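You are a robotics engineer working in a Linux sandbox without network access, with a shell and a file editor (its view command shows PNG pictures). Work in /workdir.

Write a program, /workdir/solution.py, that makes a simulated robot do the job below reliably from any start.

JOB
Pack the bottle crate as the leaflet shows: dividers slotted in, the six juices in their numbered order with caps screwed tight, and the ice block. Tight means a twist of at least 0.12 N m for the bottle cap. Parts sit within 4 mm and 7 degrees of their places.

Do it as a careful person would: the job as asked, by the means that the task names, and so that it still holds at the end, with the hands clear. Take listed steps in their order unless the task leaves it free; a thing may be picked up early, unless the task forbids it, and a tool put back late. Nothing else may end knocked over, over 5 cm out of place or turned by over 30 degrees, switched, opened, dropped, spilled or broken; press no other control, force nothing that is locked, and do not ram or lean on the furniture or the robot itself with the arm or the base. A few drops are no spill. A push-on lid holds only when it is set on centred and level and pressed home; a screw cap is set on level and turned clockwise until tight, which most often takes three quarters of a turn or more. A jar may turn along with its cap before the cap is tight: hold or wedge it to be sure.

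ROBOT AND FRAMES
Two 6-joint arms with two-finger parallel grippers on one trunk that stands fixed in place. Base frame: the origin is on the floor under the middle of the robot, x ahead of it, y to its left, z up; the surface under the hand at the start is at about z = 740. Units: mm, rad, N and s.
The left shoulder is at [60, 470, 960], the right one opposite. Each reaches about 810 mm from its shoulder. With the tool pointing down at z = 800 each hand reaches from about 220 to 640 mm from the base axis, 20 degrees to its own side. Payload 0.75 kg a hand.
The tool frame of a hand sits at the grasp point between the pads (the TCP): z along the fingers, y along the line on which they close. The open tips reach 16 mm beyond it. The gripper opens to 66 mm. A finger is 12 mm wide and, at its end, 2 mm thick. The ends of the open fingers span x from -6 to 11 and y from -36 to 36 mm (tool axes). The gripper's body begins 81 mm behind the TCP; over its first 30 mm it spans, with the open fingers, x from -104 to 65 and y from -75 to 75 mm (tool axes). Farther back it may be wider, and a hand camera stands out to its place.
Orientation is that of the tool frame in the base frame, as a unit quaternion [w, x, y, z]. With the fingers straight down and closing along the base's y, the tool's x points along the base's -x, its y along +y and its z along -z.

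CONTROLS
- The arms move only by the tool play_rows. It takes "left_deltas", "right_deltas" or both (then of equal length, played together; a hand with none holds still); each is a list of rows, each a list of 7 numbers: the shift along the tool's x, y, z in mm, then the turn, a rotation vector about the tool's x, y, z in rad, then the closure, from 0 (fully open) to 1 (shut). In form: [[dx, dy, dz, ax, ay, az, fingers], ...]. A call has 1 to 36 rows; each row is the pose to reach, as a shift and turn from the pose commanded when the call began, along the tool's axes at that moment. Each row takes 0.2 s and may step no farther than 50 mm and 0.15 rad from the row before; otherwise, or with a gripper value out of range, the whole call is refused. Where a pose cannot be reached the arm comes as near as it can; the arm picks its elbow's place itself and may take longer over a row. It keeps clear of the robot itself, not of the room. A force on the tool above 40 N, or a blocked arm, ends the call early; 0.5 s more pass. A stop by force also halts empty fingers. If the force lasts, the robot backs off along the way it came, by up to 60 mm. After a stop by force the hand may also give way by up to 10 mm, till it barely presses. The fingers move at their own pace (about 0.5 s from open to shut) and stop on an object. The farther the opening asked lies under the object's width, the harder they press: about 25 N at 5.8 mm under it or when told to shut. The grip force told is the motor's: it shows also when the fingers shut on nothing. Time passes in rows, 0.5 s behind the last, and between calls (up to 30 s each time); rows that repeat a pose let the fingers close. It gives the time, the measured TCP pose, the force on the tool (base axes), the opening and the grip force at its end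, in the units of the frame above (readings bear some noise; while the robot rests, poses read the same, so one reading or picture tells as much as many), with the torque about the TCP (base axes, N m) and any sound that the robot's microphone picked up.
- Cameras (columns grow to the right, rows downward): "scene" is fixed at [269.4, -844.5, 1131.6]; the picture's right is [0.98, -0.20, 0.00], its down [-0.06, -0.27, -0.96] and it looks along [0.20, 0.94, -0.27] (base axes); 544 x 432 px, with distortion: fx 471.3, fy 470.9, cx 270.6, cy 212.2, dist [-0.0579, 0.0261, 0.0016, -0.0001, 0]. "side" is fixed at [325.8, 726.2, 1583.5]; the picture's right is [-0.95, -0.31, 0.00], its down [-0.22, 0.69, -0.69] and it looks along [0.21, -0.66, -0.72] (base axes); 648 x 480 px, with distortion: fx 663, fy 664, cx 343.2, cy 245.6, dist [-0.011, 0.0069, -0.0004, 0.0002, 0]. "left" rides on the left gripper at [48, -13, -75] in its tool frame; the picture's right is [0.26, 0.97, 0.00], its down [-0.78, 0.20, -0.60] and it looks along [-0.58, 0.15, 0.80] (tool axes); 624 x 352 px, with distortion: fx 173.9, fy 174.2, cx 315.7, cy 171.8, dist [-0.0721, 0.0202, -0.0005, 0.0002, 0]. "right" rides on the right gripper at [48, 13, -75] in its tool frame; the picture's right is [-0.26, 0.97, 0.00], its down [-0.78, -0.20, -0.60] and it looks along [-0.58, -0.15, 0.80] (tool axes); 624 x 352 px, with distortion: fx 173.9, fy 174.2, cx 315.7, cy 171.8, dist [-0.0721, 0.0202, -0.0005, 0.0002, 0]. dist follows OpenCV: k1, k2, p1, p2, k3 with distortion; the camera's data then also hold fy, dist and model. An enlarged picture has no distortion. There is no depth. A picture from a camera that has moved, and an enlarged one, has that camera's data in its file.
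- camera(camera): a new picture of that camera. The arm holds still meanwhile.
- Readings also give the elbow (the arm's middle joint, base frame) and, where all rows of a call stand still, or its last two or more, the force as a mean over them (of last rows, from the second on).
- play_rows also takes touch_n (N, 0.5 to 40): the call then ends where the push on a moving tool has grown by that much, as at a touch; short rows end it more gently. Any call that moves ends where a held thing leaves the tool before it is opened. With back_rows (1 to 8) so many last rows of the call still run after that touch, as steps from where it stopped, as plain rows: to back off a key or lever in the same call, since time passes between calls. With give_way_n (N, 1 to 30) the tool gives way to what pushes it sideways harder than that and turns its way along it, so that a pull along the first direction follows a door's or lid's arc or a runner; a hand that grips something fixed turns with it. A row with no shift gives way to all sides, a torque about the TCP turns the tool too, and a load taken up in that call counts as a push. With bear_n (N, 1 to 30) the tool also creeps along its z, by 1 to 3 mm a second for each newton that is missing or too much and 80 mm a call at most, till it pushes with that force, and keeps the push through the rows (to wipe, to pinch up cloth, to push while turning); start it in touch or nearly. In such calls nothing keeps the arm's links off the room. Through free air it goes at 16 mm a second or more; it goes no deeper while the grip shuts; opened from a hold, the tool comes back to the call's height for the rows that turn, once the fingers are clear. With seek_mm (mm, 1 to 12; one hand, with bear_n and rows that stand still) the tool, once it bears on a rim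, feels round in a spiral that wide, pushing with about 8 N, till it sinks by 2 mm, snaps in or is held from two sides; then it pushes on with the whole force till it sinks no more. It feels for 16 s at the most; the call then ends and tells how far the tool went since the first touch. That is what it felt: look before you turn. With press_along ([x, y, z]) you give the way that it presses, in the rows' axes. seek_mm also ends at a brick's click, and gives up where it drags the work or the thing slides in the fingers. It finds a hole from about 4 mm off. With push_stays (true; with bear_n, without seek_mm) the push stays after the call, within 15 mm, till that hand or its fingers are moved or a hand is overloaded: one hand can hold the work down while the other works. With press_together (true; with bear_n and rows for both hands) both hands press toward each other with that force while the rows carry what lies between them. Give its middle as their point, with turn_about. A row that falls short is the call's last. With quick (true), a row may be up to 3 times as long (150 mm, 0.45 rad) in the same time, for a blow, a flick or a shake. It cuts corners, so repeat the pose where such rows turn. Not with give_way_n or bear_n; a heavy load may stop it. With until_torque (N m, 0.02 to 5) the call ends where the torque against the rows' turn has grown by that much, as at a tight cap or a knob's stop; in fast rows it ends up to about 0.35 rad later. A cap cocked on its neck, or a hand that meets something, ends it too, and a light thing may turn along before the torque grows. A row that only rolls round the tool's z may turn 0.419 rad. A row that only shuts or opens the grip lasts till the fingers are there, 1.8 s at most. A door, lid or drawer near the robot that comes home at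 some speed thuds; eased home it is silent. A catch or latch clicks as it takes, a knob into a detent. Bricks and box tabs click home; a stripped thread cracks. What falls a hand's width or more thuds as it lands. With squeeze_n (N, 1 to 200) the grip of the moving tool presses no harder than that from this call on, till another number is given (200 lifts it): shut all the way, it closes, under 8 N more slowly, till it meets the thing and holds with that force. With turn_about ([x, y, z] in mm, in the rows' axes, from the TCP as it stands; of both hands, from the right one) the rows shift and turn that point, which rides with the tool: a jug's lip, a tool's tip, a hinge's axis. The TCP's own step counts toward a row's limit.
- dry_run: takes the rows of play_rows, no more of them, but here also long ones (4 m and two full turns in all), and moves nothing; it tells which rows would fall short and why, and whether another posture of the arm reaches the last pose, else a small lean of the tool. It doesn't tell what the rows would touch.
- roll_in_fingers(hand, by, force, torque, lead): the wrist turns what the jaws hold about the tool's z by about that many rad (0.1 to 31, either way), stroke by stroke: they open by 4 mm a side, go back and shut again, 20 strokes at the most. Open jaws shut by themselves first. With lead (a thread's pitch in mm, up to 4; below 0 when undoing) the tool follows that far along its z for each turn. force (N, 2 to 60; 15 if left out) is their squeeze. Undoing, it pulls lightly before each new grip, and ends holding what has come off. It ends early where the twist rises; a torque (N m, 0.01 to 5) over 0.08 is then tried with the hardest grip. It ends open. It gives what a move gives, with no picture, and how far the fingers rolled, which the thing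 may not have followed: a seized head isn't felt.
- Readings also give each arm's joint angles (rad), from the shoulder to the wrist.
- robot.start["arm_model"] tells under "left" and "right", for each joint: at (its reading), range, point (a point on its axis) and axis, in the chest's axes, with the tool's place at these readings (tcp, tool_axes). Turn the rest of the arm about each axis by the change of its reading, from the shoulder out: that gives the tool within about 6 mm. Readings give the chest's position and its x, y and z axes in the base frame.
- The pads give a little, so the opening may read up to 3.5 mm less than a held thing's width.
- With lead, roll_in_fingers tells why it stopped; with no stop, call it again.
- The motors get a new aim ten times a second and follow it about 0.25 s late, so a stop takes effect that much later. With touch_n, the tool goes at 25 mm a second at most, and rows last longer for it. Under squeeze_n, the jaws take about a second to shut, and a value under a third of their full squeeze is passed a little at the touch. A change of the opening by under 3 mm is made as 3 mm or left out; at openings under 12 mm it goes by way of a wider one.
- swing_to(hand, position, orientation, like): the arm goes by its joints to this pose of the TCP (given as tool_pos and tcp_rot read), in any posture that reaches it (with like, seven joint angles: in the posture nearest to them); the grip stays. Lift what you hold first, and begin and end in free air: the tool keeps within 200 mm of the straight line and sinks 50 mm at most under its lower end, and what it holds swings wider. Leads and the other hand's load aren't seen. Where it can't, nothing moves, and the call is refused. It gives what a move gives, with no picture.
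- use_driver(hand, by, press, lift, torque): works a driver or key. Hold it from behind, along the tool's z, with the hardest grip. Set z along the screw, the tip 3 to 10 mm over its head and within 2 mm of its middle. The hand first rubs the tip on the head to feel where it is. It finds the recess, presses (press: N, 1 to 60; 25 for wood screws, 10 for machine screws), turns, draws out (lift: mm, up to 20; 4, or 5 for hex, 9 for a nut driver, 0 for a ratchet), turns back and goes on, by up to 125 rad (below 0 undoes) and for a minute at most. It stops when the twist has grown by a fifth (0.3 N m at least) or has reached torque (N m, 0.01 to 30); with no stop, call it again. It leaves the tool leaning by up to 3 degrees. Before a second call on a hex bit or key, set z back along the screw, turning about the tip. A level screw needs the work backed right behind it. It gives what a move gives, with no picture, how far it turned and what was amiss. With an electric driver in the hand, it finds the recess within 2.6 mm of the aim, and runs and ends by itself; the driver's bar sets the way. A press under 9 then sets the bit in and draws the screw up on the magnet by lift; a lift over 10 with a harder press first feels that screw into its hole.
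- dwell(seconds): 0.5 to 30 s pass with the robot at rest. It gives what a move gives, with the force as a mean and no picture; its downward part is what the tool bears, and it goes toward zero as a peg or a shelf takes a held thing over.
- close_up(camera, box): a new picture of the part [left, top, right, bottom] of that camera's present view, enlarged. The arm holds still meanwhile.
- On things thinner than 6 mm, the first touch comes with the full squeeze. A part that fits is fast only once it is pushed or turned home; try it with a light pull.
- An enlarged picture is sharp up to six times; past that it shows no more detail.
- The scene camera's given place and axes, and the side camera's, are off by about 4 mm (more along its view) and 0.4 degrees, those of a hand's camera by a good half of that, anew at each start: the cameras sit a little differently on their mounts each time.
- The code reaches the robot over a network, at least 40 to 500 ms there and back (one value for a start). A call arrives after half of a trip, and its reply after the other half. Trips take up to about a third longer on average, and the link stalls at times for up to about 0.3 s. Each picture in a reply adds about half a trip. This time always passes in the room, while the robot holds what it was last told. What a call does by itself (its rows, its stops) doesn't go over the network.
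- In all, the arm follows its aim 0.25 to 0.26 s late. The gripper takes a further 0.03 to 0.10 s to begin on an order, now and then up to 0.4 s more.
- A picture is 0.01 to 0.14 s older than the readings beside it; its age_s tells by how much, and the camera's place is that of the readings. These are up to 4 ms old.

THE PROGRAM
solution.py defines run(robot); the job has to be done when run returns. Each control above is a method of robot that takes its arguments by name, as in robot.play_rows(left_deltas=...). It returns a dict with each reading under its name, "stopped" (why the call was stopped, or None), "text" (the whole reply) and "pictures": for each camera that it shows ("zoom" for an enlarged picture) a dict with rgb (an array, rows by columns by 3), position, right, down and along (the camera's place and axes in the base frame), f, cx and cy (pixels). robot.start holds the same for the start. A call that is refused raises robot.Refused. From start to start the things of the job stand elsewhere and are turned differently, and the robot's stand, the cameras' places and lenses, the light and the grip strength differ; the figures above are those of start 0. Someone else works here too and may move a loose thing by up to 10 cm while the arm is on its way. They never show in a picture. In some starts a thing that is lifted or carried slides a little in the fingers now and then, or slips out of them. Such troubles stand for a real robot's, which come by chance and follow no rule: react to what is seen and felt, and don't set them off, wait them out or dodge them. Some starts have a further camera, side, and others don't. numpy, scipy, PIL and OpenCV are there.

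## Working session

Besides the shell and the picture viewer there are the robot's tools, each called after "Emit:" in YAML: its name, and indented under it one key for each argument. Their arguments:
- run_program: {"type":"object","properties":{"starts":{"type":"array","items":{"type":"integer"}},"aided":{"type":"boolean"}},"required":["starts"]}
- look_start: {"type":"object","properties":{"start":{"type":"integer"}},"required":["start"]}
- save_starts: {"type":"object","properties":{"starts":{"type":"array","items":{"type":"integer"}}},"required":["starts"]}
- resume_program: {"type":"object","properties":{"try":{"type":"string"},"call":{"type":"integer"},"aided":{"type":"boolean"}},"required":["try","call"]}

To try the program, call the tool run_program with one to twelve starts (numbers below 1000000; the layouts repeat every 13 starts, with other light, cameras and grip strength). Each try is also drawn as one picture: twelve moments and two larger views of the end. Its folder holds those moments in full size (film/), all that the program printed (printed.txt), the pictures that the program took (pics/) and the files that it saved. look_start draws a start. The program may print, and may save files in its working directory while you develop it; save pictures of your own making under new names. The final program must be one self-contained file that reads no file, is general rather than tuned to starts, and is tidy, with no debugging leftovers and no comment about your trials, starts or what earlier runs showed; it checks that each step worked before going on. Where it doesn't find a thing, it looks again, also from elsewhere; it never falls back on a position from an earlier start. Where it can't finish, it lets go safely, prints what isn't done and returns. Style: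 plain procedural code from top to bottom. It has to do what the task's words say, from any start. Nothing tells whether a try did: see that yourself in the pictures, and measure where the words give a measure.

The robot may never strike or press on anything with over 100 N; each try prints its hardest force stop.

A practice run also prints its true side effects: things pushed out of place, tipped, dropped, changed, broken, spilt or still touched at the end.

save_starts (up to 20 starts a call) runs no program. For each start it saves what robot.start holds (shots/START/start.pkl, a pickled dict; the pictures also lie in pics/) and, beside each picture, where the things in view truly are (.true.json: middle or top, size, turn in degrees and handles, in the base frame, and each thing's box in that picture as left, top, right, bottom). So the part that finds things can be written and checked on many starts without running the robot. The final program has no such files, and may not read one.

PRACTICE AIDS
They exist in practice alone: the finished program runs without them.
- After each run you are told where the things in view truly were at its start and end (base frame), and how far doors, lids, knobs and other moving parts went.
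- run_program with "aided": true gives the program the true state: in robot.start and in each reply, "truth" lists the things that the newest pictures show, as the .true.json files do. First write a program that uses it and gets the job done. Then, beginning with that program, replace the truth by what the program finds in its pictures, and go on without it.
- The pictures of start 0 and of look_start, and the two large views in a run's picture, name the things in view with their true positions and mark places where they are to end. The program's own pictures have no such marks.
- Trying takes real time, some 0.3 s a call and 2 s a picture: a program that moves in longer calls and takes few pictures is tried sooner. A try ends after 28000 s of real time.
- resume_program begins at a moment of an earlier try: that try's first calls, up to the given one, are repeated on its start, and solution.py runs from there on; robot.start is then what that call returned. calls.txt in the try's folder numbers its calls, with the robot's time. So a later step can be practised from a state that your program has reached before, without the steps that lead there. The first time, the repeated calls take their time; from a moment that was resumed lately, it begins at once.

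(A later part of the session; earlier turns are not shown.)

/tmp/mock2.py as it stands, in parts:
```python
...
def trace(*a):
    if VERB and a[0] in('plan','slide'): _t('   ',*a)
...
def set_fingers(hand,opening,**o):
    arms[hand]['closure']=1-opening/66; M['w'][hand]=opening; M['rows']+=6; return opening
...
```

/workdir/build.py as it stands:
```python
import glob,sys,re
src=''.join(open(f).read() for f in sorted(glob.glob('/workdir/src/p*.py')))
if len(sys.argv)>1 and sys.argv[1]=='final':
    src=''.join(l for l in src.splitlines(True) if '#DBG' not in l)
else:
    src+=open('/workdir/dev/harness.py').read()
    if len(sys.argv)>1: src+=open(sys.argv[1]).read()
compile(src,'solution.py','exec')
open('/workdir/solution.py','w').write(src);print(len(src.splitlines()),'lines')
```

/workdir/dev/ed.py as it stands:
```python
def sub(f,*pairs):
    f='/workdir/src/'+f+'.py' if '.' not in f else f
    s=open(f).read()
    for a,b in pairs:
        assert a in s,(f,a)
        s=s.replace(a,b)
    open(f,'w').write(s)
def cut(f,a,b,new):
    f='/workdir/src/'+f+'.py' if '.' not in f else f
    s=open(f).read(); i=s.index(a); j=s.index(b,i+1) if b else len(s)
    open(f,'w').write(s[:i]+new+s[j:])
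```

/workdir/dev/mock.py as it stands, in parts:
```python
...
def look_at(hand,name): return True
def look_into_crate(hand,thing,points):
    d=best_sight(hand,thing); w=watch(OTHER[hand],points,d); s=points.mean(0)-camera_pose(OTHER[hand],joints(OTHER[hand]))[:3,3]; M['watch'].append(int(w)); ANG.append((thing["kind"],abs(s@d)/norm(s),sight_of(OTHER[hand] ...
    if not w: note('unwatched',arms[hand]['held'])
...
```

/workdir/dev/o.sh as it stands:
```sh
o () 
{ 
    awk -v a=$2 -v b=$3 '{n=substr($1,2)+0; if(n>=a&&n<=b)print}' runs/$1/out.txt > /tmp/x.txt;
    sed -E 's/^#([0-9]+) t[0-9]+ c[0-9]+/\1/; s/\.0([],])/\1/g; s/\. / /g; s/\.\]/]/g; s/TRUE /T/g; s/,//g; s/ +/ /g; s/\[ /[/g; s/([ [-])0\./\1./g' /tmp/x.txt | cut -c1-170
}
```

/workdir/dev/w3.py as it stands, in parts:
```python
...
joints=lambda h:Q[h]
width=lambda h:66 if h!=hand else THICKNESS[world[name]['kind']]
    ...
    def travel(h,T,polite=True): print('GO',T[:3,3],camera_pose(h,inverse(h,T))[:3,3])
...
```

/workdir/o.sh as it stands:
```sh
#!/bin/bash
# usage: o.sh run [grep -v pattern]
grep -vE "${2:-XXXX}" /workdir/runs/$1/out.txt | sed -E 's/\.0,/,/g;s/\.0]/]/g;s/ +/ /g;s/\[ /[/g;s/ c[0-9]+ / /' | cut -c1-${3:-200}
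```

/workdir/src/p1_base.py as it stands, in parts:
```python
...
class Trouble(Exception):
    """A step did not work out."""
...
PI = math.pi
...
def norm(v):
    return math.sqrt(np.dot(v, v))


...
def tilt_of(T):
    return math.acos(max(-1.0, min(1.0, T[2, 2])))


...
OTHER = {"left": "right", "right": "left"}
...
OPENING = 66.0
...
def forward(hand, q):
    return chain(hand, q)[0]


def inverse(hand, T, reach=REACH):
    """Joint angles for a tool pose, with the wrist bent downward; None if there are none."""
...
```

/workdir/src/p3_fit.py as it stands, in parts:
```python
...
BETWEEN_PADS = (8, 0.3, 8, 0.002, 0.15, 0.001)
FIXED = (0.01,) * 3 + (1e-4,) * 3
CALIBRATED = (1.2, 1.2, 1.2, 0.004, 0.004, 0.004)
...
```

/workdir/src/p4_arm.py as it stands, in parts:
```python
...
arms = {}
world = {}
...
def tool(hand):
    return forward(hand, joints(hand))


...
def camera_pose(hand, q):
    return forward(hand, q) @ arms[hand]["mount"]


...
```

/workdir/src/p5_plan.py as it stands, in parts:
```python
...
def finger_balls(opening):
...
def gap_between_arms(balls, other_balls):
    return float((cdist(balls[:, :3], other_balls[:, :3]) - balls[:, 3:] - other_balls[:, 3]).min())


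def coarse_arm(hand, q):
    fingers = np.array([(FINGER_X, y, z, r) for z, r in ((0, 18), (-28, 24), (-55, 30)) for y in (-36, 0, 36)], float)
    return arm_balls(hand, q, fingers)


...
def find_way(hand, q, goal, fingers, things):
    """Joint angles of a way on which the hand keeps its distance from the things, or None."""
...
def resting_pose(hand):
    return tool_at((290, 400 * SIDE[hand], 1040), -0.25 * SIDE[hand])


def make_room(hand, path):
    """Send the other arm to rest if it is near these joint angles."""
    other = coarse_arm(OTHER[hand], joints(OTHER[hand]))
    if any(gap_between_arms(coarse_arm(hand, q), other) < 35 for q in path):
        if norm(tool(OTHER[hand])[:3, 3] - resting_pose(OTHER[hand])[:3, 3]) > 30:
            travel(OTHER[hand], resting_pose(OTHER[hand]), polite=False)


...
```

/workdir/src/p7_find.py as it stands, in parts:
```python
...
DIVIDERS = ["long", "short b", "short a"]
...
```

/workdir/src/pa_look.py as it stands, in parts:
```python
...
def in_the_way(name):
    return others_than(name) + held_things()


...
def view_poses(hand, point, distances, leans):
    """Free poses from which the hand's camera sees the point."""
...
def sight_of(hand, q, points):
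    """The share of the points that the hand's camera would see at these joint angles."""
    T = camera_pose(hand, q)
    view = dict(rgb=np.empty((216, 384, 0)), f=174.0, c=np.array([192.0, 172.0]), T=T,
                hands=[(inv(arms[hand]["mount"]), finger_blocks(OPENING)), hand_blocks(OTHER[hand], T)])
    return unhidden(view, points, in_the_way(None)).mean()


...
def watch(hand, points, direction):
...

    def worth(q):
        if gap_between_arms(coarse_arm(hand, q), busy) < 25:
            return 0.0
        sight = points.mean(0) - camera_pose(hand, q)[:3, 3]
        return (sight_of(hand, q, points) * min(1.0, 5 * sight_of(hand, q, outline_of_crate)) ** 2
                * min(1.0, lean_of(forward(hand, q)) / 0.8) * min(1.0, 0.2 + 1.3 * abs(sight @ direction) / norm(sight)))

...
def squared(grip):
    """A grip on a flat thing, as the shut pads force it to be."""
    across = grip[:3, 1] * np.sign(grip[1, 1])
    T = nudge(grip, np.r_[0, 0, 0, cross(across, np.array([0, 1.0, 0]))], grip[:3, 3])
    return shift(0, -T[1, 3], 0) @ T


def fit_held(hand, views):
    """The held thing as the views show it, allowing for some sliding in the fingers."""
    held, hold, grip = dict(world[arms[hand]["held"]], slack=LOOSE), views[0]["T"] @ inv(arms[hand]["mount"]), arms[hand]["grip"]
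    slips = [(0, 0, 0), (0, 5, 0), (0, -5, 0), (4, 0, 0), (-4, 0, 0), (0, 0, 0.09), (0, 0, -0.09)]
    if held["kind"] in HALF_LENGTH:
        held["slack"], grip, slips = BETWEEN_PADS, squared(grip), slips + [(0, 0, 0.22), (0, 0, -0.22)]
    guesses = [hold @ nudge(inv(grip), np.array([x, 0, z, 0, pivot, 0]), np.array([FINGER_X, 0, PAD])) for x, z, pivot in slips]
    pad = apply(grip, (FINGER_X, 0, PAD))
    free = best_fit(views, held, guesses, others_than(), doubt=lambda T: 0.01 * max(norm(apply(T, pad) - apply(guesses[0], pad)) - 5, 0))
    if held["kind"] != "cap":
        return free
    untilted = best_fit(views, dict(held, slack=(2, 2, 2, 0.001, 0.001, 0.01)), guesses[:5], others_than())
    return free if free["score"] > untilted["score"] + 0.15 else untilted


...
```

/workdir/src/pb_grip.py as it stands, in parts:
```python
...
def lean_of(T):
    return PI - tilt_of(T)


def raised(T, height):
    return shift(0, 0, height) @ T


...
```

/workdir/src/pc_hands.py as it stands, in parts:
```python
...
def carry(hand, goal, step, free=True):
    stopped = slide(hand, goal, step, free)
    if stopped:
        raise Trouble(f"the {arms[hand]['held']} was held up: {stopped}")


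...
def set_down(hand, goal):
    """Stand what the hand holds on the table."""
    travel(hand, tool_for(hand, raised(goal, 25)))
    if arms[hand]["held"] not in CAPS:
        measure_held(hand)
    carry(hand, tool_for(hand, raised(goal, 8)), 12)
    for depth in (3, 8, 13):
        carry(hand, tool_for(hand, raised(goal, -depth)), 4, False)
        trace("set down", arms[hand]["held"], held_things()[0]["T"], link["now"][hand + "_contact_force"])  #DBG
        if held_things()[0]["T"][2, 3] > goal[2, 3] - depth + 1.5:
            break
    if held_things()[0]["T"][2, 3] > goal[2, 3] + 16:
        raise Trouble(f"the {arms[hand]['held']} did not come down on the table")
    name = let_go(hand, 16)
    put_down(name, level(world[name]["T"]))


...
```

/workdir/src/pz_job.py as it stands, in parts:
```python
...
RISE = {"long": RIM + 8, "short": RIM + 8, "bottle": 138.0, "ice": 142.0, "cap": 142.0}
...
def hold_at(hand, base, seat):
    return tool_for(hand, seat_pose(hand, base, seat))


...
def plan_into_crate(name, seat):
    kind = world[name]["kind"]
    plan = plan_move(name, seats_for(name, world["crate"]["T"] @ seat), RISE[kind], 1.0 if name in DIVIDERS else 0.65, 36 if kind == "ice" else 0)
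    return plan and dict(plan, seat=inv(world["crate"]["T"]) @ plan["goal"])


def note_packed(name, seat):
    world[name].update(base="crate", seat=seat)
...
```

```bash
cd /workdir; python3 - <<'E'
exec(open('dev/ed.py').read())
cut('pa_look','''    def worth(q):''','def look_into_crate','''    def room(q):
        return gap_between_arms(coarse_arm(hand, q), busy)

    def worth(q):
        sight = points.mean(0) - camera_pose(hand, q)[:3, 3]
        return (sight_of(hand, q, points) * min(1.0, 5 * sight_of(hand, q, outline_of_crate)) ** 2
                * min(1.0, lean_of(forward(hand, q)) / 0.8) * min(1.0, 0.2 + 1.3 * abs(sight @ direction) / norm(sight)))

    if width(hand) < OPENING - 3:
        set_fingers(hand, OPENING)
    now = joints(hand)
    ranked = sorted(((worth(q), T) for T, q in view_poses(hand, middle, (290, 350, 410), (1.05, 0.85, 0.6)) if room(q) > 25), key=lambda item: -item[0])
    present = worth(now) if norm(camera_pose(hand, now)[:3, 3] - middle) < 450 and tilt_of(tool(hand)) < PI - 0.5 else 0.0
    trace("watch", present, room(now), ranked[0][0] if ranked else None)  #DBG
    for share, T in ranked[:30]:
        path = share > max(present * (1.33 if room(now) > 12 else 0.5), 0.05) and find_way(hand, now, T, finger_balls(OPENING), in_the_way(None))
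        if path and min(map(room, path)) > min(10, room(now) - 3):
            trace("watch from", share, camera_pose(hand, path[-1])[:3, 3])  #DBG
            travel(hand, T, polite=False)
            return True
    return present > 0.05


''')
sub('pa_look',('''        held["slack"], grip, slips = BETWEEN_PADS, squared(grip), slips + [(0, 0, 0.22), (0, 0, -0.22)]
''','''        held["slack"], grip, slips = BETWEEN_PADS, squared(grip), slips + [(0, 0, 0.22), (0, 0, -0.22)]
    if held["name"] in DIVIDERS and len(views) < 2:
        held["slack"], slips = EDGE_ON, slips[:1]
'''))
sub('p3_fit',('''FIXED = (0.01,)''','''EDGE_ON = (1.5, 0.3, 0.01, 0.002, 0.01, 0.001)
FIXED = (0.01,)'''))
sub('p5_plan',('''def make_room(hand, path):
    """Send the other arm to rest if it is near these joint angles."""
    other = coarse_arm(OTHER[hand], joints(OTHER[hand]))
    if any(gap_between_arms(coarse_arm(hand, q), other) < 35 for q in path):
        if norm(tool(OTHER[hand])[:3, 3] - resting_pose(OTHER[hand])[:3, 3]) > 30:
            travel(OTHER[hand], resting_pose(OTHER[hand]), polite=False)
''','''def send_to_rest(hand):
    if norm(tool(hand)[:3, 3] - resting_pose(hand)[:3, 3]) > 30:
        travel(hand, resting_pose(hand), polite=False)


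def make_room(hand, path):
    """Send the other arm to rest if it is near these joint angles."""
    other = coarse_arm(OTHER[hand], joints(OTHER[hand]))
    if any(gap_between_arms(coarse_arm(hand, q), other) < 35 for q in path):
        send_to_rest(OTHER[hand])
'''))
sub('pz_job',('''    kind = world[name]["kind"]
    travel(hand, hold_at(hand, "crate", raised(seat, RISE[kind])))
''','''    kind = world[name]["kind"]
    if name in DIVIDERS:
        send_to_rest(OTHER[hand])
    make_room(hand, [inverse(hand, hold_at(hand, "crate", raised(seat, plan["drop"])), np.inf)])
    travel(hand, hold_at(hand, "crate", raised(seat, RISE[kind])))
'''))
sub('pc_hands',('''        raise Trouble(f"the {arms[hand]['held']} did not come down on the table")
''','''        raise Trouble(f"the {arms[hand]['held']} did not come down on the table")
    carry(hand, tool(hand), 4, False)
'''))
E
grep -n "def inverse" -A32 src/p1_base.py; python3 dev/w3.py 049_start72 213 "short b" go;  python3 dev/w3.py 049_start58 225 "bottle 1" go; . dev/o.sh; o 049_start61 455 485 | grep -v own | cut -c1-150;  o 049_start61 895 935 | grep -v own | cut -c1-150
```

```text
146:def inverse(hand, T, reach=REACH):
147-    """Joint angles for a tool pose, with the wrist bent downward; None if there are none."""
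148-    s = -SIDE[hand]
149-    d = T[:3, 3] - T[:3, 2] * WRIST - SHOULDER[hand]
150-    out = math.hypot(d[0], d[1])
151-    span = math.hypot(out, d[2])
152-    if span > reach or (out < 140 and reach <= REACH):
153-        return None
154-    heading = math.atan2(d[1], d[0])
155-    bend = math.acos(min(1.0, (span ** 2 - UPPER ** 2 - FORE ** 2) / (2 * UPPER * FORE)))
156-    upper = math.atan2(out, d[2]) - math.atan2(FORE * math.sin(bend), UPPER + FORE * math.cos(bend))
157-    M = (rot_z(heading) @ rot_y(upper + bend)).T @ T[:3, :3]
158-    q = np.array([s * heading, upper - BEND, bend + BEND, s * math.atan2(M[1, 2], M[0, 2]),
159-                  math.acos(max(-1.0, min(1.0, M[2, 2]))), s * math.atan2(M[2, 1], -M[2, 0])])
160-    return q if reach > REACH or ((q > Q_LOW).all() and (q < Q_HIGH).all()) else None
161-
162-
watch 0.57 20.52 0.68
True 0.33878207206726074
watch 0.00 -18.92 0.65
watch from 0.65 [ 251.49 -374.19 1004.71]
GO [ 269.95 -286.37 1008.46] [ 251.49 -374.19 1004.71]
True 0.5773954391479492
456 held bottle 6 [.67] 2 in hand [2.6 -1.5 -4.7] [-1.3 -2.1 -1.8] T[382 -42 872] y112.0 t0 err [-3 1.8 4 ] 2.4
456 line up [-.5 1.3 -1.6] [-1.4 -.9 1.7]
461 held bottle 6 [.65] 2 in hand [-1.1 .7 1.8] [1 .7 1.6] T[385 -42 874] y111.0 t2 err [-2.8 1.3 2 ] -.0
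461 line up [.1 2.8 -.3] [1.1 .2 -1.8]
466 held bottle 6 [.68] 2 in hand [-1.6 .7 4.1] [.8 1.7 .4] T[386 -46 875] y113.0 t0 err [-1.2 .3 -.6] -.9
466 line up [.1 -2.8 -2.4] [.6 1.1 -0 ]
471 held bottle 6 [.71] 2 in hand [2.6 -1.5 -5 ] [-1.8 -2.3 -2 ] T[384 -46 880] y113.0 t1 err [-3.6 2.5 3.1] 1.7
471 line up [-.1 -3 5.4] [-2.2 -1.4 2.4]
475 lowered 53.00 [1.3 -3.2 11.7] [3.1 -4.4 10.2]
475 CAUGHT .00
478 held bottle 6 [.71] 2 in hand [-1.7 .5 2 ] [.4 6.5 .6] T[384 -44 882] y110.0 t6 err [-2.3 1.6 1.1] 1.2
478 line up [-1.1 5.1 4.8] [4.7 1.2 -.7]
484 held bottle 6 [.69] 2 in hand [1.4 -.2 1.3] [.9 -2 3.4] T[385 -47 879] y111.0 t1 err [-2 1.1 -.5] -2.2
484 line up [2.1 -4.9 1.8] [-2.2 -1 -3.7]
899 held ice [.93] 2 in hand [-.4 .1 -2.2] [-.2 .4 .1] T[372 -94 932] y-159.0 t1 err [.2 -.2 2.5] .5
899 line up [1.3 1.6 .7] [.9 .4 .1]
900 lowered 74.00 [-0 -2.1 -1.8] [1.1 1.1 -.1]
902 held ice [.84] 2 in hand [.6 -.4 1.4] [-.1 -.3 0 ] T[371 -98 854] y-159.0 t1 err [.2 -0 1.2] .2
902 line up [-1.4 -3.7 -2.4] [-.2 -.2 -.2]
907 held ice [.91] 2 in hand [-0 -.1 -0 ] [-0 .1 0 ] T[371 -95 857] y-159.0 t0 err [-.5 .5 1 ] .4
907 line up [-1.3 1 -.6] [-.2 .5 -.2]
912 held ice [.93] 2 in hand [-0 .2 -.6] [0 .1 -0 ] T[372 -95 856] y-159.0 t0 err [-.7 .3 1.6] .7
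912 line up [.4 .8 -1.4] [-.1 .3 .1]
913 lowered 53.00 [-1.2 -.5 -1.8] [-.1 .8 -.5]
915 held ice [.73] 2 in hand [0 -.3 1 ] [.2 .2 -0 ] T[371 -97 834] y-159.0 t0 err [-1 .2 1.1] .6
915 entered .83 [-1.7 4.3 .5] [-50.7 3.9 .8] [47.3 4.7 .3]
916 lowered 42.67 [-3 1.3 -2.9] [1.1 2.1 .3]
917 lowered 32.33 [-3 1.4 -1.4] [-.3 2.3 .4]
918 lowered 22.00 [-2.6 1.8 -1.5] [.6 2.9 .9]
924 seated ice 2 [-5.3 -2.5 .7] [-2.2 3.8 -.6] .61 258 [.2 .3 .5] T[369 -96 790] y-159.0 t0 err [.9 -1.4 .9] -.1
924 PRESS HOME ice
935 seated ice 2 [-3.1 -1.1 .8] [-2 .3 0 ] .87 183 [.2 .2 .3] T[369 -95 790] y-159.0 t0 err [.6 -1.7 1 ] .3
935 CHECKPOINT ice
935 slide rack rack right <618.1 -66.3 740.0 y-87.3 t0.0> lean 12.00 21.52
```

```bash
cd /workdir; python3 build.py; (timeout 280 python3 dev/mock.py 6-8 2>&1 | tail -12 | cut -c1-200) & (timeout 280 python3 dev/mock.py 0-2 2>&1 | tail -12 | cut -c1-200); wait
```

```text
2633 lines
0 ok cpu 54 sim 915 crate (340,-40,-81) rack 9/-4 23 c2L0 c3L0 crateL0 saR24 longR12 sbR12 saR12 b1L0 b2L35 b3L24 b4L12 b5L12 b6L35 c6R0 c3L0 c1R0 c5R0 c2L0 c4R24 c4R0 iceR45 iceR0 rackR12 {'HIT carry
1 ok cpu 43 sim 816 crate (320,0,114) rack 0/0 19 crateR0 longR12 sbR0 saR0 b1L24 b2R35 b3L0 b4L45 b4L24 b5L24 b6L0 c5R0 c2R0 c6L0 c3R0 c1R0 c4L24 c4L0 iceR35 {}
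long 4 [[0.69, 0.7, 0.81], [0.58, 0.6, 0.64]]
short 8 [[0.88, 0.88, 0.91], [0.57, 0.57, 0.64]]
bottle 36 [[0.59, 0.67, 0.83], [0.43, 0.52, 0.62]]
cap 36 [[0.6, 0.65, 0.8], [0.12, 0.15, 0.88]]
ice 6 [[0.59, 0.6, 0.7], [0.33, 0.41, 0.55]]
6 ok cpu 52 sim 843 crate (300,-20,-82) rack 0/0 21 b2L0 c1R0 c2R0 crateR0 longR24 sbR0 saR0 b1L0 b2L0 b3L12 b4L0 b5L12 b6L24 c2R0 c3R0 c1R0 c5R0 c6R0 c4L35 c4L0 iceR24 {'HIT carry right -1.0 []': 2}
7 ok cpu 64 sim 972 crate (300,0,-90) rack 9/-1 25 b3L0 c1R12 c4L0 c5R12 crateL0 saR18 longR12 sbR0 saR0 b1L0 b2L0 b3L12 b4L0 b5L35 b6L12 c5R0 c4L0 c2R0 c1R0 c6R0 c3R35 c3L0 iceL45 iceR0 rackR0 {"HIT 
long 4 [[0.67, 0.68, 0.81], [0.58, 0.6, 0.67]]
short 8 [[0.63, 0.65, 0.9], [0.52, 0.57, 0.62]]
bottle 36 [[0.66, 0.72, 0.83], [0.5, 0.51, 0.59]]
cap 36 [[0.58, 0.66, 0.79], [0.09, 0.12, 0.88]]
ice 6 [[0.66, 0.79, 0.88], [0.5, 0.52, 0.59]]
```

Emit:
run_program:
  starts: [72,85,71,63]
  aided: true

```text
start 72: the program ran to its end; ended at 2128 s after 1495 calls; force stops 24, the hardest at 53 N; side effects: day bottle4 is still touched; day cap5 is still touched; picture: runs/050_start72/film.png
truly, at the start (base frame, mm): bottle crate middle [530.0, 160.0, 773.0], turned -90.0 degrees; long divider middle [649.0, -65.0, 775.0], turned -64.0 degrees; short divider middle [584.0, -97.0, 775.0], turned -64.0 degrees; short divider middle [617.0, -81.0, 775.0], turned -64.0 degrees; ice block middle [675.0, 262.0, 784.0], turned 79.0 degrees; juice bottle middle [536.0, 340.0, 804.0], turned -28.0 degrees; juice bottle middle [532.0, 437.0, 804.0], turned 145.0 degrees; juice bottle middle [349.0, 129.0, 804.0], turned 120.0 degrees; juice bottle middle [330.0, 439.0, 804.0], turned 62.0 degrees; juice bottle middle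 [639.0, 106.0, 804.0], turned -67.0 degrees; juice bottle middle [353.0, 261.0, 804.0], turned 22.0 degrees; bottle cap middle [466.0, 14.0, 748.0], turned 22.0 degrees; bottle cap middle [370.0, -206.0, 748.0], turned -102.0 degrees; bottle cap middle [655.0, -231.0, 748.0], turned 61.0 degrees; bottle cap middle [421.0, 171.0, 748.0], turned -168.0 degrees; bottle cap middle [372.0, 62.0, 748.0], turned 84.0 degrees
truly, at the end (base frame, mm): bottle crate middle [412.0, -79.0, 773.0], turned -132.0 degrees; long divider middle [422.0, -67.0, 775.0], turned -132.0 degrees; short divider middle [404.0, -88.0, 775.0], turned 138.0 degrees; short divider middle [441.0, -46.0, 775.0], turned 138.0 degrees; ice block middle [675.0, 262.0, 784.0], turned 79.0 degrees; juice bottle middle [439.0, -8.0, 810.0], turned -133.0 degrees; juice bottle middle [403.0, -48.0, 810.0], turned 47.0 degrees; juice bottle middle [365.0, -90.0, 810.0], turned 47.0 degrees; juice bottle middle [480.0, -43.0, 810.0], turned -40.0 degrees; juice bottle middle [446.0, -85.0, 811.0], turned -43.0 degrees; juice bottle middle [406.0, -127.0, 810.0], turned -41.0 degrees; bottle cap middle [403.0, -48.0, 869.0], turned 134.0 degrees; bottle cap middle [365.0, -90.0, 869.0], turned -77.0 degrees; bottle cap middle [655.0, -231.0, 748.0], turned 61.0 degrees; bottle cap middle [439.0, -8.0, 869.0], turned -177.0 degrees; bottle cap middle [406.0, -127.0, 869.0], turned 159.0 degrees
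Setback: the fingers met something at the cap 6.
Setback: the cap 2 is not where it was last seen.
Setback: the cap 6 is not where it was last seen.
Setback: the cap did not go on the bottle 1.
Setback: the cap did not go on the bottle 2.
Setback: the cap 5 is not where it was last seen.
Setback: the cap did not go on the bottle 5.
Setback: the cap did not go on the bottle 5.
Setback: the right arm was held up on its way: stopped in row 8 (right hand): the force on the tool passed its limit at 41 N (the readings are from after the stop); the commanded pose is now the measured one.
Setback: the right arm was held up on its way: stopped in row 5 (right hand): the force on the tool passed its limit at 45 N (the readings are from after the stop); the commanded pose is now the measured one.
Setback: the right arm was held up on its way: stopped in row 5 (right hand): the force on the tool passed its limit at 53 N (the readings are from after the stop); the commanded pose is now the measured one.
Setback: the right arm was held up on its way: stopped in row 5 (right hand): the force on the tool passed its limit at 43 N (the readings are from after the stop); the commanded pose is now the measured one.
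Setback: the right arm was held up on its way: stopped in row 5 (right hand): the force on the tool passed its limit at 42 N (the readings are from after the stop); the commanded pose is now the measured one.
Setback: the right arm was held up on its way: stopped in row 5 (right hand): the force on the tool passed its limit at 46 N (the readings are from after the stop); the commanded pose is now the measured one.
Setback: the right arm was held up on its way: stopped in row 5 (right hand): the force on the tool passed its limit at 42 N (the readings are from after the stop); the commanded pose is now the measured one.
Setback: the right arm was held up on its way: stopped in row 5 (right hand): the force on the tool passed its limit at 42 N (the readings are from after the stop); the commanded pose is now the measured one.
The right hand stays where it is: the right arm was held up on its way: stopped in row 5 (right hand): the force on the tool passed its limit at 44 N (the readings are from after the stop); the commanded pose is now the measured one.
Not done: the ice is not in the crate; the bottle 4 has no tight cap; the bottle 5 has no tight cap; the rack is not back in its place.

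start 85: the program ran to its end; ended at 1487 s after 1009 calls; force stops 0; side effects: none; picture: runs/050_start85/film.png
truly, at the start (base frame, mm): bottle crate middle [530.0, 160.0, 773.0], turned -90.0 degrees; long divider middle [649.0, -65.0, 775.0], turned -64.0 degrees; short divider middle [584.0, -97.0, 775.0], turned -64.0 degrees; short divider middle [617.0, -81.0, 775.0], turned -64.0 degrees; ice block middle [675.0, 262.0, 784.0], turned 79.0 degrees; juice bottle middle [536.0, 340.0, 804.0], turned -28.0 degrees; juice bottle middle [532.0, 437.0, 804.0], turned 145.0 degrees; juice bottle middle [349.0, 129.0, 804.0], turned 120.0 degrees; juice bottle middle [330.0, 439.0, 804.0], turned 62.0 degrees; juice bottle middle [639.0, 106.0, 804.0], turned -67.0 degrees; juice bottle middle [353.0, 261.0, 804.0], turned 22.0 degrees; bottle cap middle [466.0, 14.0, 748.0], turned 22.0 degrees; bottle cap middle [370.0, -206.0, 748.0], turned -102.0 degrees; bottle cap middle [655.0, -231.0, 748.0], turned 61.0 degrees; bottle cap middle [421.0, 171.0, 748.0], turned -168.0 degrees; bottle cap middle [372.0, 62.0, 748.0], turned 84.0 degrees
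truly, at the end (base frame, mm): bottle crate middle [312.0, 2.0, 773.0], turned -89.0 degrees; long divider middle [311.0, 18.0, 775.0], turned -89.0 degrees; short divider middle [312.0, -10.0, 775.0], turned -179.0 degrees; short divider middle [311.0, 47.0, 775.0], turned -179.0 degrees; ice block middle [313.0, -83.0, 790.0], turned 0.0 degrees; juice bottle middle [283.0, 72.0, 810.0], turned -89.0 degrees; juice bottle middle [284.0, 17.0, 810.0], turned 91.0 degrees; juice bottle middle [286.0, -38.0, 810.0], turned 91.0 degrees; juice bottle middle [340.0, 73.0, 810.0], turned 2.0 degrees; juice bottle middle [340.0, 17.0, 810.0], turned 0.0 degrees; juice bottle middle [342.0, -36.0, 810.0], turned 0.0 degrees; bottle cap middle [283.0, 72.0, 869.0], turned 58.0 degrees; bottle cap middle [284.0, 17.0, 869.0], turned -28.0 degrees; bottle cap middle [340.0, 17.0, 869.0], turned 152.0 degrees; bottle cap middle [340.0, 73.0, 869.0], turned -134.0 degrees; bottle cap middle [286.0, -38.0, 869.0], turned 177.0 degrees
Setback: the cap 1 is not where it was last seen.
Setback: the bottle 6 was held up: stopped in row 4 (left hand): the held thing left the tool; the commanded pose is now the measured one.
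The crate is packed.

start 71: the program ran to its end; ended at 1268 s after 871 calls; force stops 0; side effects: none; picture: runs/050_start71/film.png
truly, at the start (base frame, mm): bottle crate middle [514.0, -11.0, 773.0], turned -97.0 degrees; long divider middle [617.0, -205.0, 775.0], turned -84.0 degrees; short divider middle [545.0, -212.0, 775.0], turned -84.0 degrees; short divider middle [581.0, -209.0, 775.0], turned -84.0 degrees; ice block middle [690.0, -344.0, 784.0], turned -163.0 degrees; juice bottle middle [550.0, 184.0, 804.0], turned -98.0 degrees; juice bottle middle [335.0, 71.0, 804.0], turned 160.0 degrees; juice bottle middle [335.0, 151.0, 804.0], turned 62.0 degrees; juice bottle middle [447.0, 189.0, 804.0], turned 128.0 degrees; juice bottle middle [614.0, 271.0, 804.0], turned -143.0 degrees; juice bottle middle [633.0, 181.0, 804.0], turned 7.0 degrees; bottle cap middle [408.0, -103.0, 748.0], turned 0.0 degrees; bottle cap middle [352.0, -30.0, 748.0], turned -36.0 degrees; bottle cap middle [325.0, -213.0, 748.0], turned 11.0 degrees; bottle cap middle [640.0, 74.0, 748.0], turned 156.0 degrees; bottle cap middle [461.0, -304.0, 748.0], turned -134.0 degrees
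truly, at the end (base frame, mm): bottle crate middle [302.0, -43.0, 773.0], turned -99.0 degrees; long divider middle [304.0, -27.0, 775.0], turned -99.0 degrees; short divider middle [300.0, -55.0, 775.0], turned 171.0 degrees; short divider middle [308.0, 0.0, 775.0], turned 171.0 degrees; ice block middle [288.0, -126.0, 790.0], turned 171.0 degrees; juice bottle middle [286.0, 31.0, 810.0], turned -99.0 degrees; juice bottle middle [275.0, -24.0, 810.0], turned 168.0 degrees; juice bottle middle [268.0, -78.0, 810.0], turned 81.0 degrees; juice bottle middle [340.0, 24.0, 810.0], turned 81.0 degrees; juice bottle middle [331.0, -30.0, 810.0], turned 169.0 degrees; juice bottle middle [324.0, -86.0, 810.0], turned -9.0 degrees; bottle cap middle [268.0, -78.0, 869.0], turned 97.0 degrees; bottle cap middle [324.0, -86.0, 869.0], turned 36.0 degrees; bottle cap middle [331.0, -30.0, 869.0], turned 85.0 degrees; bottle cap middle [340.0, 24.0, 869.0], turned -64.0 degrees; bottle cap middle [286.0, 31.0, 869.0], turned -36.0 degrees
The crate is packed.

start 63: the program ran to its end; ended at 1393 s after 913 calls; force stops 0; side effects: none; picture: runs/050_start63/film.png
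truly, at the start (base frame, mm): bottle crate middle [492.0, -92.0, 773.0], turned 91.0 degrees; long divider middle [645.0, -322.0, 775.0], turned -98.0 degrees; short divider middle [574.0, -312.0, 775.0], turned -98.0 degrees; short divider middle [610.0, -317.0, 775.0], turned -98.0 degrees; ice block middle [631.0, -48.0, 784.0], turned -159.0 degrees; juice bottle middle [618.0, 152.0, 804.0], turned 116.0 degrees; juice bottle middle [375.0, 93.0, 804.0], turned 159.0 degrees; juice bottle middle [653.0, 34.0, 804.0], turned -97.0 degrees; juice bottle middle [681.0, 238.0, 804.0], turned -85.0 degrees; juice bottle middle [458.0, 97.0, 804.0], turned -168.0 degrees; juice bottle middle [515.0, 253.0, 804.0], turned 42.0 degrees; bottle cap middle [343.0, -288.0, 748.0], turned -57.0 degrees; bottle cap middle [649.0, -113.0, 748.0], turned 165.0 degrees; bottle cap middle [491.0, -248.0, 748.0], turned 64.0 degrees; bottle cap middle [388.0, -398.0, 748.0], turned -172.0 degrees; bottle cap middle [499.0, -336.0, 748.0], turned -137.0 degrees
truly, at the end (base frame, mm): bottle crate middle [301.0, -60.0, 773.0], turned 89.0 degrees; long divider middle [301.0, -77.0, 775.0], turned -91.0 degrees; short divider middle [301.0, -49.0, 775.0], turned 179.0 degrees; short divider middle [301.0, -105.0, 775.0], turned 179.0 degrees; ice block middle [303.0, 25.0, 790.0], turned -1.0 degrees; juice bottle middle [328.0, -132.0, 810.0], turned 90.0 degrees; juice bottle middle [330.0, -78.0, 810.0], turned 178.0 degrees; juice bottle middle [329.0, -21.0, 810.0], turned -180.0 degrees; juice bottle middle [272.0, -132.0, 810.0], turned -88.0 degrees; juice bottle middle [273.0, -76.0, 810.0], turned 178.0 degrees; juice bottle middle [271.0, -20.0, 810.0], turned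 0.0 degrees; bottle cap middle [272.0, -132.0, 869.0], turned 37.0 degrees; bottle cap middle [271.0, -20.0, 869.0], turned -87.0 degrees; bottle cap middle [329.0, -21.0, 869.0], turned 155.0 degrees; bottle cap middle [330.0, -78.0, 869.0], turned -69.0 degrees; bottle cap middle [273.0, -76.0, 869.0], turned -30.0 degrees
Setback: the bottle 4 was held up: stopped in row 3 (left hand): the held thing left the tool; the commanded pose is now the measured one.
The crate is packed.
```

```bash
cd /workdir; . dev/o.sh; grep -E "SETBACK|CHECKPOINT|REHOOK|CAUGHT|STOPPED" runs/050_start72/out.txt | cut -c1-170 | head -70; grep sightings runs/050_start72/out.txt runs/050_start85/out.txt | cut -c1-400
```

```text
#43 t92 c30 CHECKPOINT survey
#70 t153 c42 STOPPED play_rows stopped in row 1 (right hand): the force on the tool passed its limit at 40 N (the readings are from after the stop); the commanded pose is
#118 t230 c55 SETBACK Trouble('the fingers met something at the cap 6') ['bring_crate_near2003', 'clear_and_slide1986', 'with_room1820', 'set_aside1873', 'pick1731', 'app
#118 t230 c55 CHECKPOINT setback
#140 t261 c66 CHECKPOINT recovered
#222 t396 c84 CAUGHT -1.00
#246 t420 c93 CAUGHT 0.00
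#260 t434 c99 CAUGHT 0.00
#274 t449 c107 CAUGHT 0.00
#298 t474 c115 CHECKPOINT long
#320 t512 c121 CAUGHT -0.00
#330 t522 c125 CAUGHT -1.00
#364 t556 c135 CHECKPOINT short b
#404 t615 c145 CHECKPOINT short a
#445 t676 c158 CHECKPOINT bottle 1
#504 t749 c181 CHECKPOINT bottle 2
#546 t803 c194 CHECKPOINT bottle 3
#585 t862 c211 CHECKPOINT bottle 4
#641 t931 c226 CHECKPOINT bottle 5
#689 t991 c243 CHECKPOINT bottle 6
#695 t1003 c243 STOPPED play_rows stopped in row 1 (right hand): the force on the tool passed its limit at 41 N (the readings are from after the stop); the commanded pose
#699 t1006 c243 STOPPED play_rows stopped in row 1 (right hand): the force on the tool passed its limit at 40 N (the readings are from after the stop); the commanded pose
#700 t1008 c243 SETBACK Trouble('the cap 2 is not where it was last seen') ['cap_next_bottle2434', 'set_cap_on2319', 'pick1734', 'take_hold1726']
#700 t1008 c243 CHECKPOINT setback
#721 t1034 c256 CHECKPOINT recovered
#727 t1054 c257 STOPPED play_rows stopped in row 1 (right hand): the force on the tool passed its limit at 41 N (the readings are from after the stop); the commanded pose
#731 t1057 c257 STOPPED play_rows stopped in row 1 (right hand): the force on the tool passed its limit at 40 N (the readings are from after the stop); the commanded pose
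#732 t1059 c257 SETBACK Trouble('the cap 6 is not where it was last seen') ['cap_next_bottle2434', 'set_cap_on2319', 'pick1734', 'take_hold1726']
#732 t1059 c257 CHECKPOINT setback
#753 t1084 c271 CHECKPOINT recovered
#758 t1104 c272 STOPPED play_rows stopped in row 1 (right hand): the force on the tool passed its limit at 46 N (the readings are from after the stop); the commanded pose
#762 t1107 c272 STOPPED play_rows stopped in row 1 (right hand): the force on the tool passed its limit at 40 N (the readings are from after the stop); the commanded pose
#815 t1182 c281 CHECKPOINT cap 6
#844 t1233 c289 REHOOK
#870 t1260 c297 REHOOK
#890 t1282 c305 REHOOK
#891 t1286 c305 SETBACK Trouble('the cap did not go on the bottle 1') ['cap_next_bottle2434', 'set_cap_on2328']
#891 t1286 c305 CHECKPOINT setback
#915 t1321 c315 CHECKPOINT recovered
#970 t1404 c324 CHECKPOINT cap 3
#978 t1419 c325 STOPPED play_rows stopped in row 1 (right hand): the force on the tool passed its limit at 40 N (the readings are from after the stop); the commanded pose
#1009 t1464 c335 REHOOK
#1027 t1484 c341 REHOOK
#1050 t1510 c349 REHOOK
#1051 t1513 c349 SETBACK Trouble('the cap did not go on the bottle 2') ['cap_next_bottle2434', 'set_cap_on2328']
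#1051 t1513 c349 CHECKPOINT setback
#1077 t1553 c361 CHECKPOINT recovered
#1082 t1571 c362 STOPPED play_rows stopped in row 1 (right hand): the force on the tool passed its limit at 42 N (the readings are from after the stop); the commanded pos
#1087 t1576 c362 STOPPED play_rows stopped in row 1 (right hand): the force on the tool passed its limit at 43 N (the readings are from after the stop); the commanded pos
#1088 t1577 c362 SETBACK Trouble('the cap 5 is not where it was last seen') ['cap_next_bottle2434', 'set_cap_on2319', 'pick1734', 'take_hold1726']
#1088 t1577 c362 CHECKPOINT setback
#1109 t1602 c372 CHECKPOINT recovered
#1115 t1618 c373 STOPPED play_rows stopped in row 1 (right hand): the force on the tool passed its limit at 42 N (the readings are from after the stop); the commanded pos
#1119 t1622 c373 STOPPED play_rows stopped in row 1 (right hand): the force on the tool passed its limit at 40 N (the readings are from after the stop); the commanded pos
#1140 t1656 c380 REHOOK
#1174 t1691 c389 REHOOK
#1223 t1750 c398 CHECKPOINT cap 5
#1229 t1760 c399 STOPPED play_rows stopped in row 1 (right hand): the force on the tool passed its limit at 47 N (the readings are from after the stop); the commanded pos
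#1286 t1838 c409 CHECKPOINT cap 1
#1293 t1846 c410 STOPPED play_rows stopped in row 1 (right hand): the force on the tool passed its limit at 41 N (the readings are from after the stop); the commanded pos
#1316 t1878 c416 REHOOK
#1329 t1894 c421 REHOOK
#1361 t1928 c431 REHOOK
#1362 t1932 c431 SETBACK Trouble('the cap did not go on the bottle 5') ['cap_next_bottle2434', 'set_cap_on2328']
#1362 t1932 c431 CHECKPOINT setback
#1387 t1968 c442 CHECKPOINT recovered
#1395 t1988 c443 STOPPED play_rows stopped in row 1 (right hand): the force on the tool passed its limit at 46 N (the readings are from after the stop); the commanded pos
#1420 t2028 c452 REHOOK
#1438 t2051 c460 REHOOK
#1456 t2072 c467 REHOOK
runs/050_start72/out.txt:#43 t92 c18 sightings [('l', 0.94, 1.1), ('l', 0.98, 0.6), ('l', 1.0, 1.0), ('l', 0.93, 1.2), ('l', 0.99, 1.5), ('r', 0.99, 4.5), ('r', 0.97, 2.4), ('r', 0.97, 1.4), ('r', 0.98, 2.2), ('r', 0.99, 5.4)] [array([ -3.4,   0. ,   0.7, -26.4,  20.3,   6.7]), array([ 14.1, -10.6,   9.5, -21.8,  -5.7, 117.5])]
runs/050_start85/out.txt:#43 t88 c19 sightings [('l', 0.94, 1.5), ('l', 0.99, 1.2), ('l', 0.99, 1.3), ('l', 0.97, 2.3), ('l', 0.99, 1.0), ('r', 0.99, 1.2), ('r', 0.98, 1.5), ('r', 0.99, 1.5), ('r', 0.99, 2.0), ('r', 0.99, 2.4)] [array([  5.5,   1.4,  -0.4, -25.4,  20.9,   8.4]), array([ 11.9,  -0.5,   2.2, -21.3,  -0.5, 104.9])]
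```

```bash
cd /workdir; . dev/o.sh; cat src/p6_calibrate.py; head -2 runs/050_start72/out.txt | cut -c1-250; o 050_start72 58 120 | grep -v "watch" | cut -c1-150; o 050_start72 689 815 | grep -vE "watch|own|found|find near" | cut -c1-150
```

```text
# ---------------------------------------------------------------- calibrating the arms

OFFSET_SLACK = np.array([0.02, 0.015, 0.015, 0.05, 0.03, 0.05])
MOUNT_SLACK = np.array([0.4, 0.4, 0.4, 0.005, 0.005, 0.005])


def new_thing(name, kind, T, slack=STANDING):
    return dict(name=name, kind=kind, T=T, slack=slack, score=0.0, count=0)


def measure_mount(hand):
    """Place the camera on its hand by the outline of the open fingers."""
    view = dict(zoom(hand, (215, 100, 415, 212)), T=MOUNT[hand], hands=[], slack=(3, 3, 3, 0.005, 0.005, 0.005))
    fingers = dict(new_thing("fingers", "fingers", np.eye(4), FIXED), edges=finger_edges())
    fit([view], [fingers], reaches=(40, 30, 20, 14, 10, 6, 4, 3))
    if fingers["score"] > 0.75:
        arms[hand].update(mount=view["T"], measured_mount=view["T"])
    return fingers["score"] > 0.75


def sight_crate(view, guesses):
    """The crate as one view of uncertain pose shows it, or None."""
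    best = None
    for T in guesses:
        for reaches in ((14, 12, 10, 8, 6, 4, 3, 2.5, 2.5), (6, 5, 4, 3, 2.5, 2.5)):
            trial, crate = dict(view, slack=UNCALIBRATED), new_thing("crate", "crate", T, FIXED)
            fit([trial], [crate], reaches=reaches)
            crate.update(hand=view["hand"], read=view["read"], seen=inv(trial["T"]) @ crate["T"], merit=crate["score"] * crate["count"] ** 0.2)
            if crate["score"] > 0.5 and crate["count"] > 200 and (best is None or crate["merit"] > best["merit"]):
                best = crate
    return best


def search_crate(view, guess, radius, yaws):
    found = sweep([view], new_thing("crate", "crate", guess), radius, yaws, step=5.0, blur=3)
    return sight_crate(view, [T @ upright(0, 0, 0, half_turn) for T in found for half_turn in (0, PI)])


def calibrate(sightings):
    """Set the joint offsets and mounts that make all sightings of the crate agree; gives the crate's pose."""
    first = camera_pose(sightings[0]["hand"], sightings[0]["read"] + arms[sightings[0]["hand"]]["offset"]) @ sightings[0]["seen"]

    def unpack(x):
        found = {hand: (x[k:k + 6] * OFFSET_SLACK, nudge(arms[hand].get("measured_mount", MOUNT[hand]), x[k + 6:k + 12] * MOUNT_SLACK, np.array([0, 0, TIP])))
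                 for hand, k in zip(SIDE, (0, 12))}
        return found, upright(first[0, 3] + 40 * x[24], first[1, 3] + 40 * x[25], TABLE, yaw_of(first) + 0.3 * x[26])

    def misfits(x):
        found, crate = unpack(x)
        out = []
        for s in sightings:
            offset, mount = found[s["hand"]]
            D = inv(crate) @ forward(s["hand"], s["read"] + offset) @ mount @ s["seen"]
            turn = rotvec(D)
            turn = rotvec(D @ upright(0, 0, 0, PI)) if abs(turn[2]) > PI / 2 else turn
            out.append(np.r_[apply(D, (0, 0, 50)) - (0, 0, 50), turn / 0.0045])
        return np.array(out)

    x, weight = np.zeros(27), np.ones((len(sightings), 1))
    for _ in range(10):
        r = misfits(x)
        J = np.array([(weight * (misfits(x + d) - r)).ravel() / 1e-3 for d in 1e-3 * np.eye(27)]).T
        x -= np.linalg.solve(J.T @ J + np.eye(27), J.T @ (weight * r).ravel() + x)
        r = np.linalg.norm(misfits(x), axis=1, keepdims=True)
        weight = 1 / np.sqrt(1 + (r / 4) ** 2)
    found, crate = unpack(x)
    for s, misfit in zip(sightings, r.ravel()):
        s["misfit"] = misfit
    for hand, (offset, mount) in found.items():
        arms[hand].update(offset=offset, mount=mount)
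    turned = sum(np.sign(math.cos(yaw_of(inv(crate) @ camera_pose(s["hand"], s["read"]) @ s["seen"]))) for s in sightings)
    return crate @ upright(0, 0, 0, PI * (turned < 0))


def refresh(view):
    view["T"] = view["believed"] = camera_pose(view["hand"], view["read"] + arms[view["hand"]]["offset"])


#43 t92 c18 sightings [('l', 0.94, 1.1), ('l', 0.98, 0.6), ('l', 1.0, 1.0), ('l', 0.93, 1.2), ('l', 0.99, 1.5), ('r', 0.99, 4.5), ('r', 0.97, 2.4), ('r', 0.97, 1.4), ('r', 0.98, 2.2), ('r', 0.99, 5.4)] [array([ -3.4,   0. ,   0.7, -26.4,  20.3,   6.7
#43 t92 c29 found [('crate', [530.0, 166.0], 0), ('bottle 1', [535.0, 347.0], np.float64(0.35)), ('bottle 2', [529.0, 444.0], np.float64(0.51)), ('bottle 3', [349.0, 132.0], np.float64(0.34)), ('bottle 4', [326.0, 445.0], np.float64(0.35)), ('bottle 
58 set down bottle 3 <273.7 215.3 744.2 y28.4 t1.0> [0 1 20.4]
61 plan cap 2 right lean .00 cost .09 drop .00 <450.0 -140.0 740.0 y-.0 t0.0> [] draw [0 0 0]
63 refind cap 2 right <470.4 -53.7 737.4 y-1.7 t0.5> .96 106 moved [.5 0 -2.6] T[466 14 748] y22.0 t0 err [4.4 -67.8 -2.6] -23.7
69 at grip cap 2 [-.2 .2 -3.2] [-.1 0 -.5]
70 STOPPED play_rows stopped in row 1 (right hand): the force on the tool passed its limit at 40 N (the readings are from after the stop); the command
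70 STOP None
71 shut cap 2 36.10 .00
76 set down cap 2 <450.4 -141.5 737.2 y0.1 t0.3> [-3.7 -2.6 8.3]
77 set down cap 2 <450.5 -141.5 737.1 y0.1 t0.3> [-6.2 -6.4 14.4]
80 plan cap 3 left lean .00 cost .05 drop .00 <430.0 340.0 740.0 y-.0 t0.0> [] draw [0 0 0]
83 refind cap 3 left <419.7 175.3 741.2 y-1.0 t0.4> .92 106 moved [.2 .4 1.2] T[421 171 748] y-168.0 t0 err [-1.4 4.3 1.2] -13.0
87 at grip cap 3 [-.1 .2 -.2] [-.1 .1 -.3]
88 shut cap 3 31.90 32.80
92 set down cap 3 <430.6 339.3 740.4 y0.2 t0.1> [-7.7 1.6 12.7]
95 plan cap 5 right lean 12.00 cost .72 drop .00 <270.0 -180.0 740.0 y90.0 t0.0> [] draw [0 0 0]
98 refind cap 5 right <466.1 16.6 737.4 y0.0 t0.8> .92 113 moved [1 -.1 -2.6] T[466 14 748] y22.0 t0 err [.2 2.7 -2.6] -22.0
104 at grip cap 5 [-3.3 2.1 -3 ] [-.3 -.7 3.9]
105 shut cap 5 31.20 32.50
109 set down cap 5 <271.0 -179.4 736.6 y90.4 t0.4> [.9 .4 1.4]
110 set down cap 5 <271.5 -179.0 735.7 y89.9 t0.5> [-3.3 -7.3 17.1]
113 plan cap 6 left lean 24.00 cost 1.33 drop .00 <270.0 300.0 740.0 y-.0 t0.0> [] draw [0 0 0]
116 refind cap 6 left <372.7 65.8 741.0 y-.1 t1.1> .87 114 moved [1.9 1 1 ] T[372 62 748] y84.0 t0 err [.7 3.6 1 ] -84.1
118 SETBACK Trouble('the fingers met something at the cap 6') ['bring_crate_near2003' 'clear_and_slide1986' 'with_room1820' 'set_aside1873' 'pick1731'
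118 CHECKPOINT setback
689 seated bottle 6 2 [-3.2 5.6 .7] [2.6 1.4 -3.9] .64 318 [.3 .5 .5] T[329 -47 810] y0.0 t0 err [.9 4.1 .4] -1.6
689 CHECKPOINT bottle 6
689 plan cap 2 right lean .00 cost .14 drop .00 <331.5 -45.6 865.0 y62.3 t0.0> [] draw [0 0 0]
689 plan cap 2 right lean .00 cost .14 drop .00 <331.5 -45.6 865.0 y62.3 t0.0> [] draw [0 0 0]
691 refind cap 2 right <315.3 -283.1 735.4 y43.3 t0.5> .95 107 moved [3.7 -3.2 -4.6] T[315 -283 748] y128.0 t0 err [.3 -.1 -4.6] -84.7
695 STOPPED play_rows stopped in row 1 (right hand): the force on the tool passed its limit at 41 N (the readings are from after the stop); the comman
695 STOP None
698 at grip cap 2 [-1.6 .8 -3.6] [-0 -.5 .5]
699 STOPPED play_rows stopped in row 1 (right hand): the force on the tool passed its limit at 40 N (the readings are from after the stop); the comman
699 STOP None
700 shut cap 2 42.60 .00
700 SETBACK Trouble('the cap 2 is not where it was last seen') ['cap_next_bottle2434' 'set_cap_on2319' 'pick1734' 'take_hold1726']
700 CHECKPOINT setback
721 CHECKPOINT recovered
721 plan cap 6 right lean .00 cost .13 drop .00 <332.4 -45.8 865.0 y2.4 t0.0> [] draw [0 0 0]
721 plan cap 6 right lean .00 cost .13 drop .00 <332.4 -45.8 865.0 y2.4 t0.0> [] draw [0 0 0]
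723 refind cap 6 right <317.0 -284.4 735.5 y-2.6 t0.5> .95 107 moved [2 .3 -4.5] T[317 -284 748] y127.0 t0 err [-.1 -.5 -4.5] 50.4
727 STOPPED play_rows stopped in row 1 (right hand): the force on the tool passed its limit at 41 N (the readings are from after the stop); the comman
727 STOP None
730 at grip cap 6 [-2 -1.3 -3.6] [0 -.6 .3]
731 STOPPED play_rows stopped in row 1 (right hand): the force on the tool passed its limit at 40 N (the readings are from after the stop); the comman
731 STOP None
732 shut cap 6 39.90 .00
732 SETBACK Trouble('the cap 6 is not where it was last seen') ['cap_next_bottle2434' 'set_cap_on2319' 'pick1734' 'take_hold1726']
732 CHECKPOINT setback
753 CHECKPOINT recovered
753 plan cap 6 right lean .00 cost .13 drop .00 <328.2 -45.8 865.0 y2.1 t0.0> [] draw [0 0 0]
753 plan cap 6 right lean .00 cost .13 drop .00 <328.2 -45.8 865.0 y2.1 t0.0> [] draw [0 0 0]
755 refind cap 6 right <319.2 -287.1 735.2 y-1.8 t0.6> .95 108 moved [2.1 .1 -4.8] T[319 -287 748] y126.0 t0 err [.2 -.2 -4.8] 52.2
758 STOPPED play_rows stopped in row 1 (right hand): the force on the tool passed its limit at 46 N (the readings are from after the stop); the comman
758 STOP None
762 STOPPED play_rows stopped in row 1 (right hand): the force on the tool passed its limit at 40 N (the readings are from after the stop); the comman
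762 STOP None
763 at grip cap 6 [-.9 -.5 -4 ] [.2 -.5 .7]
764 shut cap 6 31.50 32.40
771 held cap 6 [.87 .7] 2 in hand [-1.1 -2.6 -.5] [0 -0 0] T[338 -43 905] y-70.0 t1 err [-6.9 .3 -3.5] 53.6 T[329 -47 810] y0.0 t0 err [-5.6 1.7 -3.6]
771 line up [-6.9 -6 9.8] [.1 .4 0 ]
776 held cap 6 [.79 .76] 2 in hand [-0 0 0] [0 -0 0] T[329 -47 895] y-70.0 t0 err [-6.6 1.5 -3.6] 53.6 T[329 -47 810] y0.0 t0 err [-5.9 1.9 -3.2] 3.7
776 line up [-.2 -.4 -.6] [.2 -.4 -0 ]
781 stage [-.3 -.6 -2.1] low [.5 -.9 0 ]
782 stage [2.2 -.4 -1.3] low [.5 -.9 0 ]
783 stage [-.5 -1.8 -1.8] low [.5 -.9 0 ]
784 stage [-.9 -2 -1.8] low [.5 -.9 0 ]
785 stage [-2.3 1.4 2.8] low [.5 -.9 0 ]
785 hooked [-2.3 1.4 2.8] [-3.2 -3.5 2.9]
787 held cap 6 [.85 .48] 2 in hand [0 -.1 -.1] [0 -0 0] T[326 -45 873] y-70.0 t1 err [-5.9 .9 -3.2] 53.4 T[327 -45 810] y0.0 t1 err [-2 -.5 -2.9] .9
787 sits [4 -.5 -.3] .91
797 centred [.4 -.3 .4]
798 shut cap 6 31.90 32.80
805 tight 8.20 [0 .05 .04 .07 .03 .05 .08 .09 .07 .13 .23 .3] z 879.81 [3.6 2.9 -.4]
809 straighten [.18 .01 -.01]
815 capped bottle 6 2 115.25 .91 .70 T[327 -48 869] y-158.0 t0 err [-1.4 -.7 -3.1] 68.3 T[327 -48 810] y2.0 t0 err [-1.6 -.7 -3.3] -.9 T[299 -9 773] y
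815 CHECKPOINT cap 6
815 plan cap 3 left lean .00 cost .08 drop .00 <267.0 61.8 865.0 y-28.5 t0.0> [] draw [0 0 0]
815 plan cap 3 left lean .00 cost .08 drop .00 <267.0 61.8 865.0 y-28.5 t0.0> [] draw [0 0 0]
```

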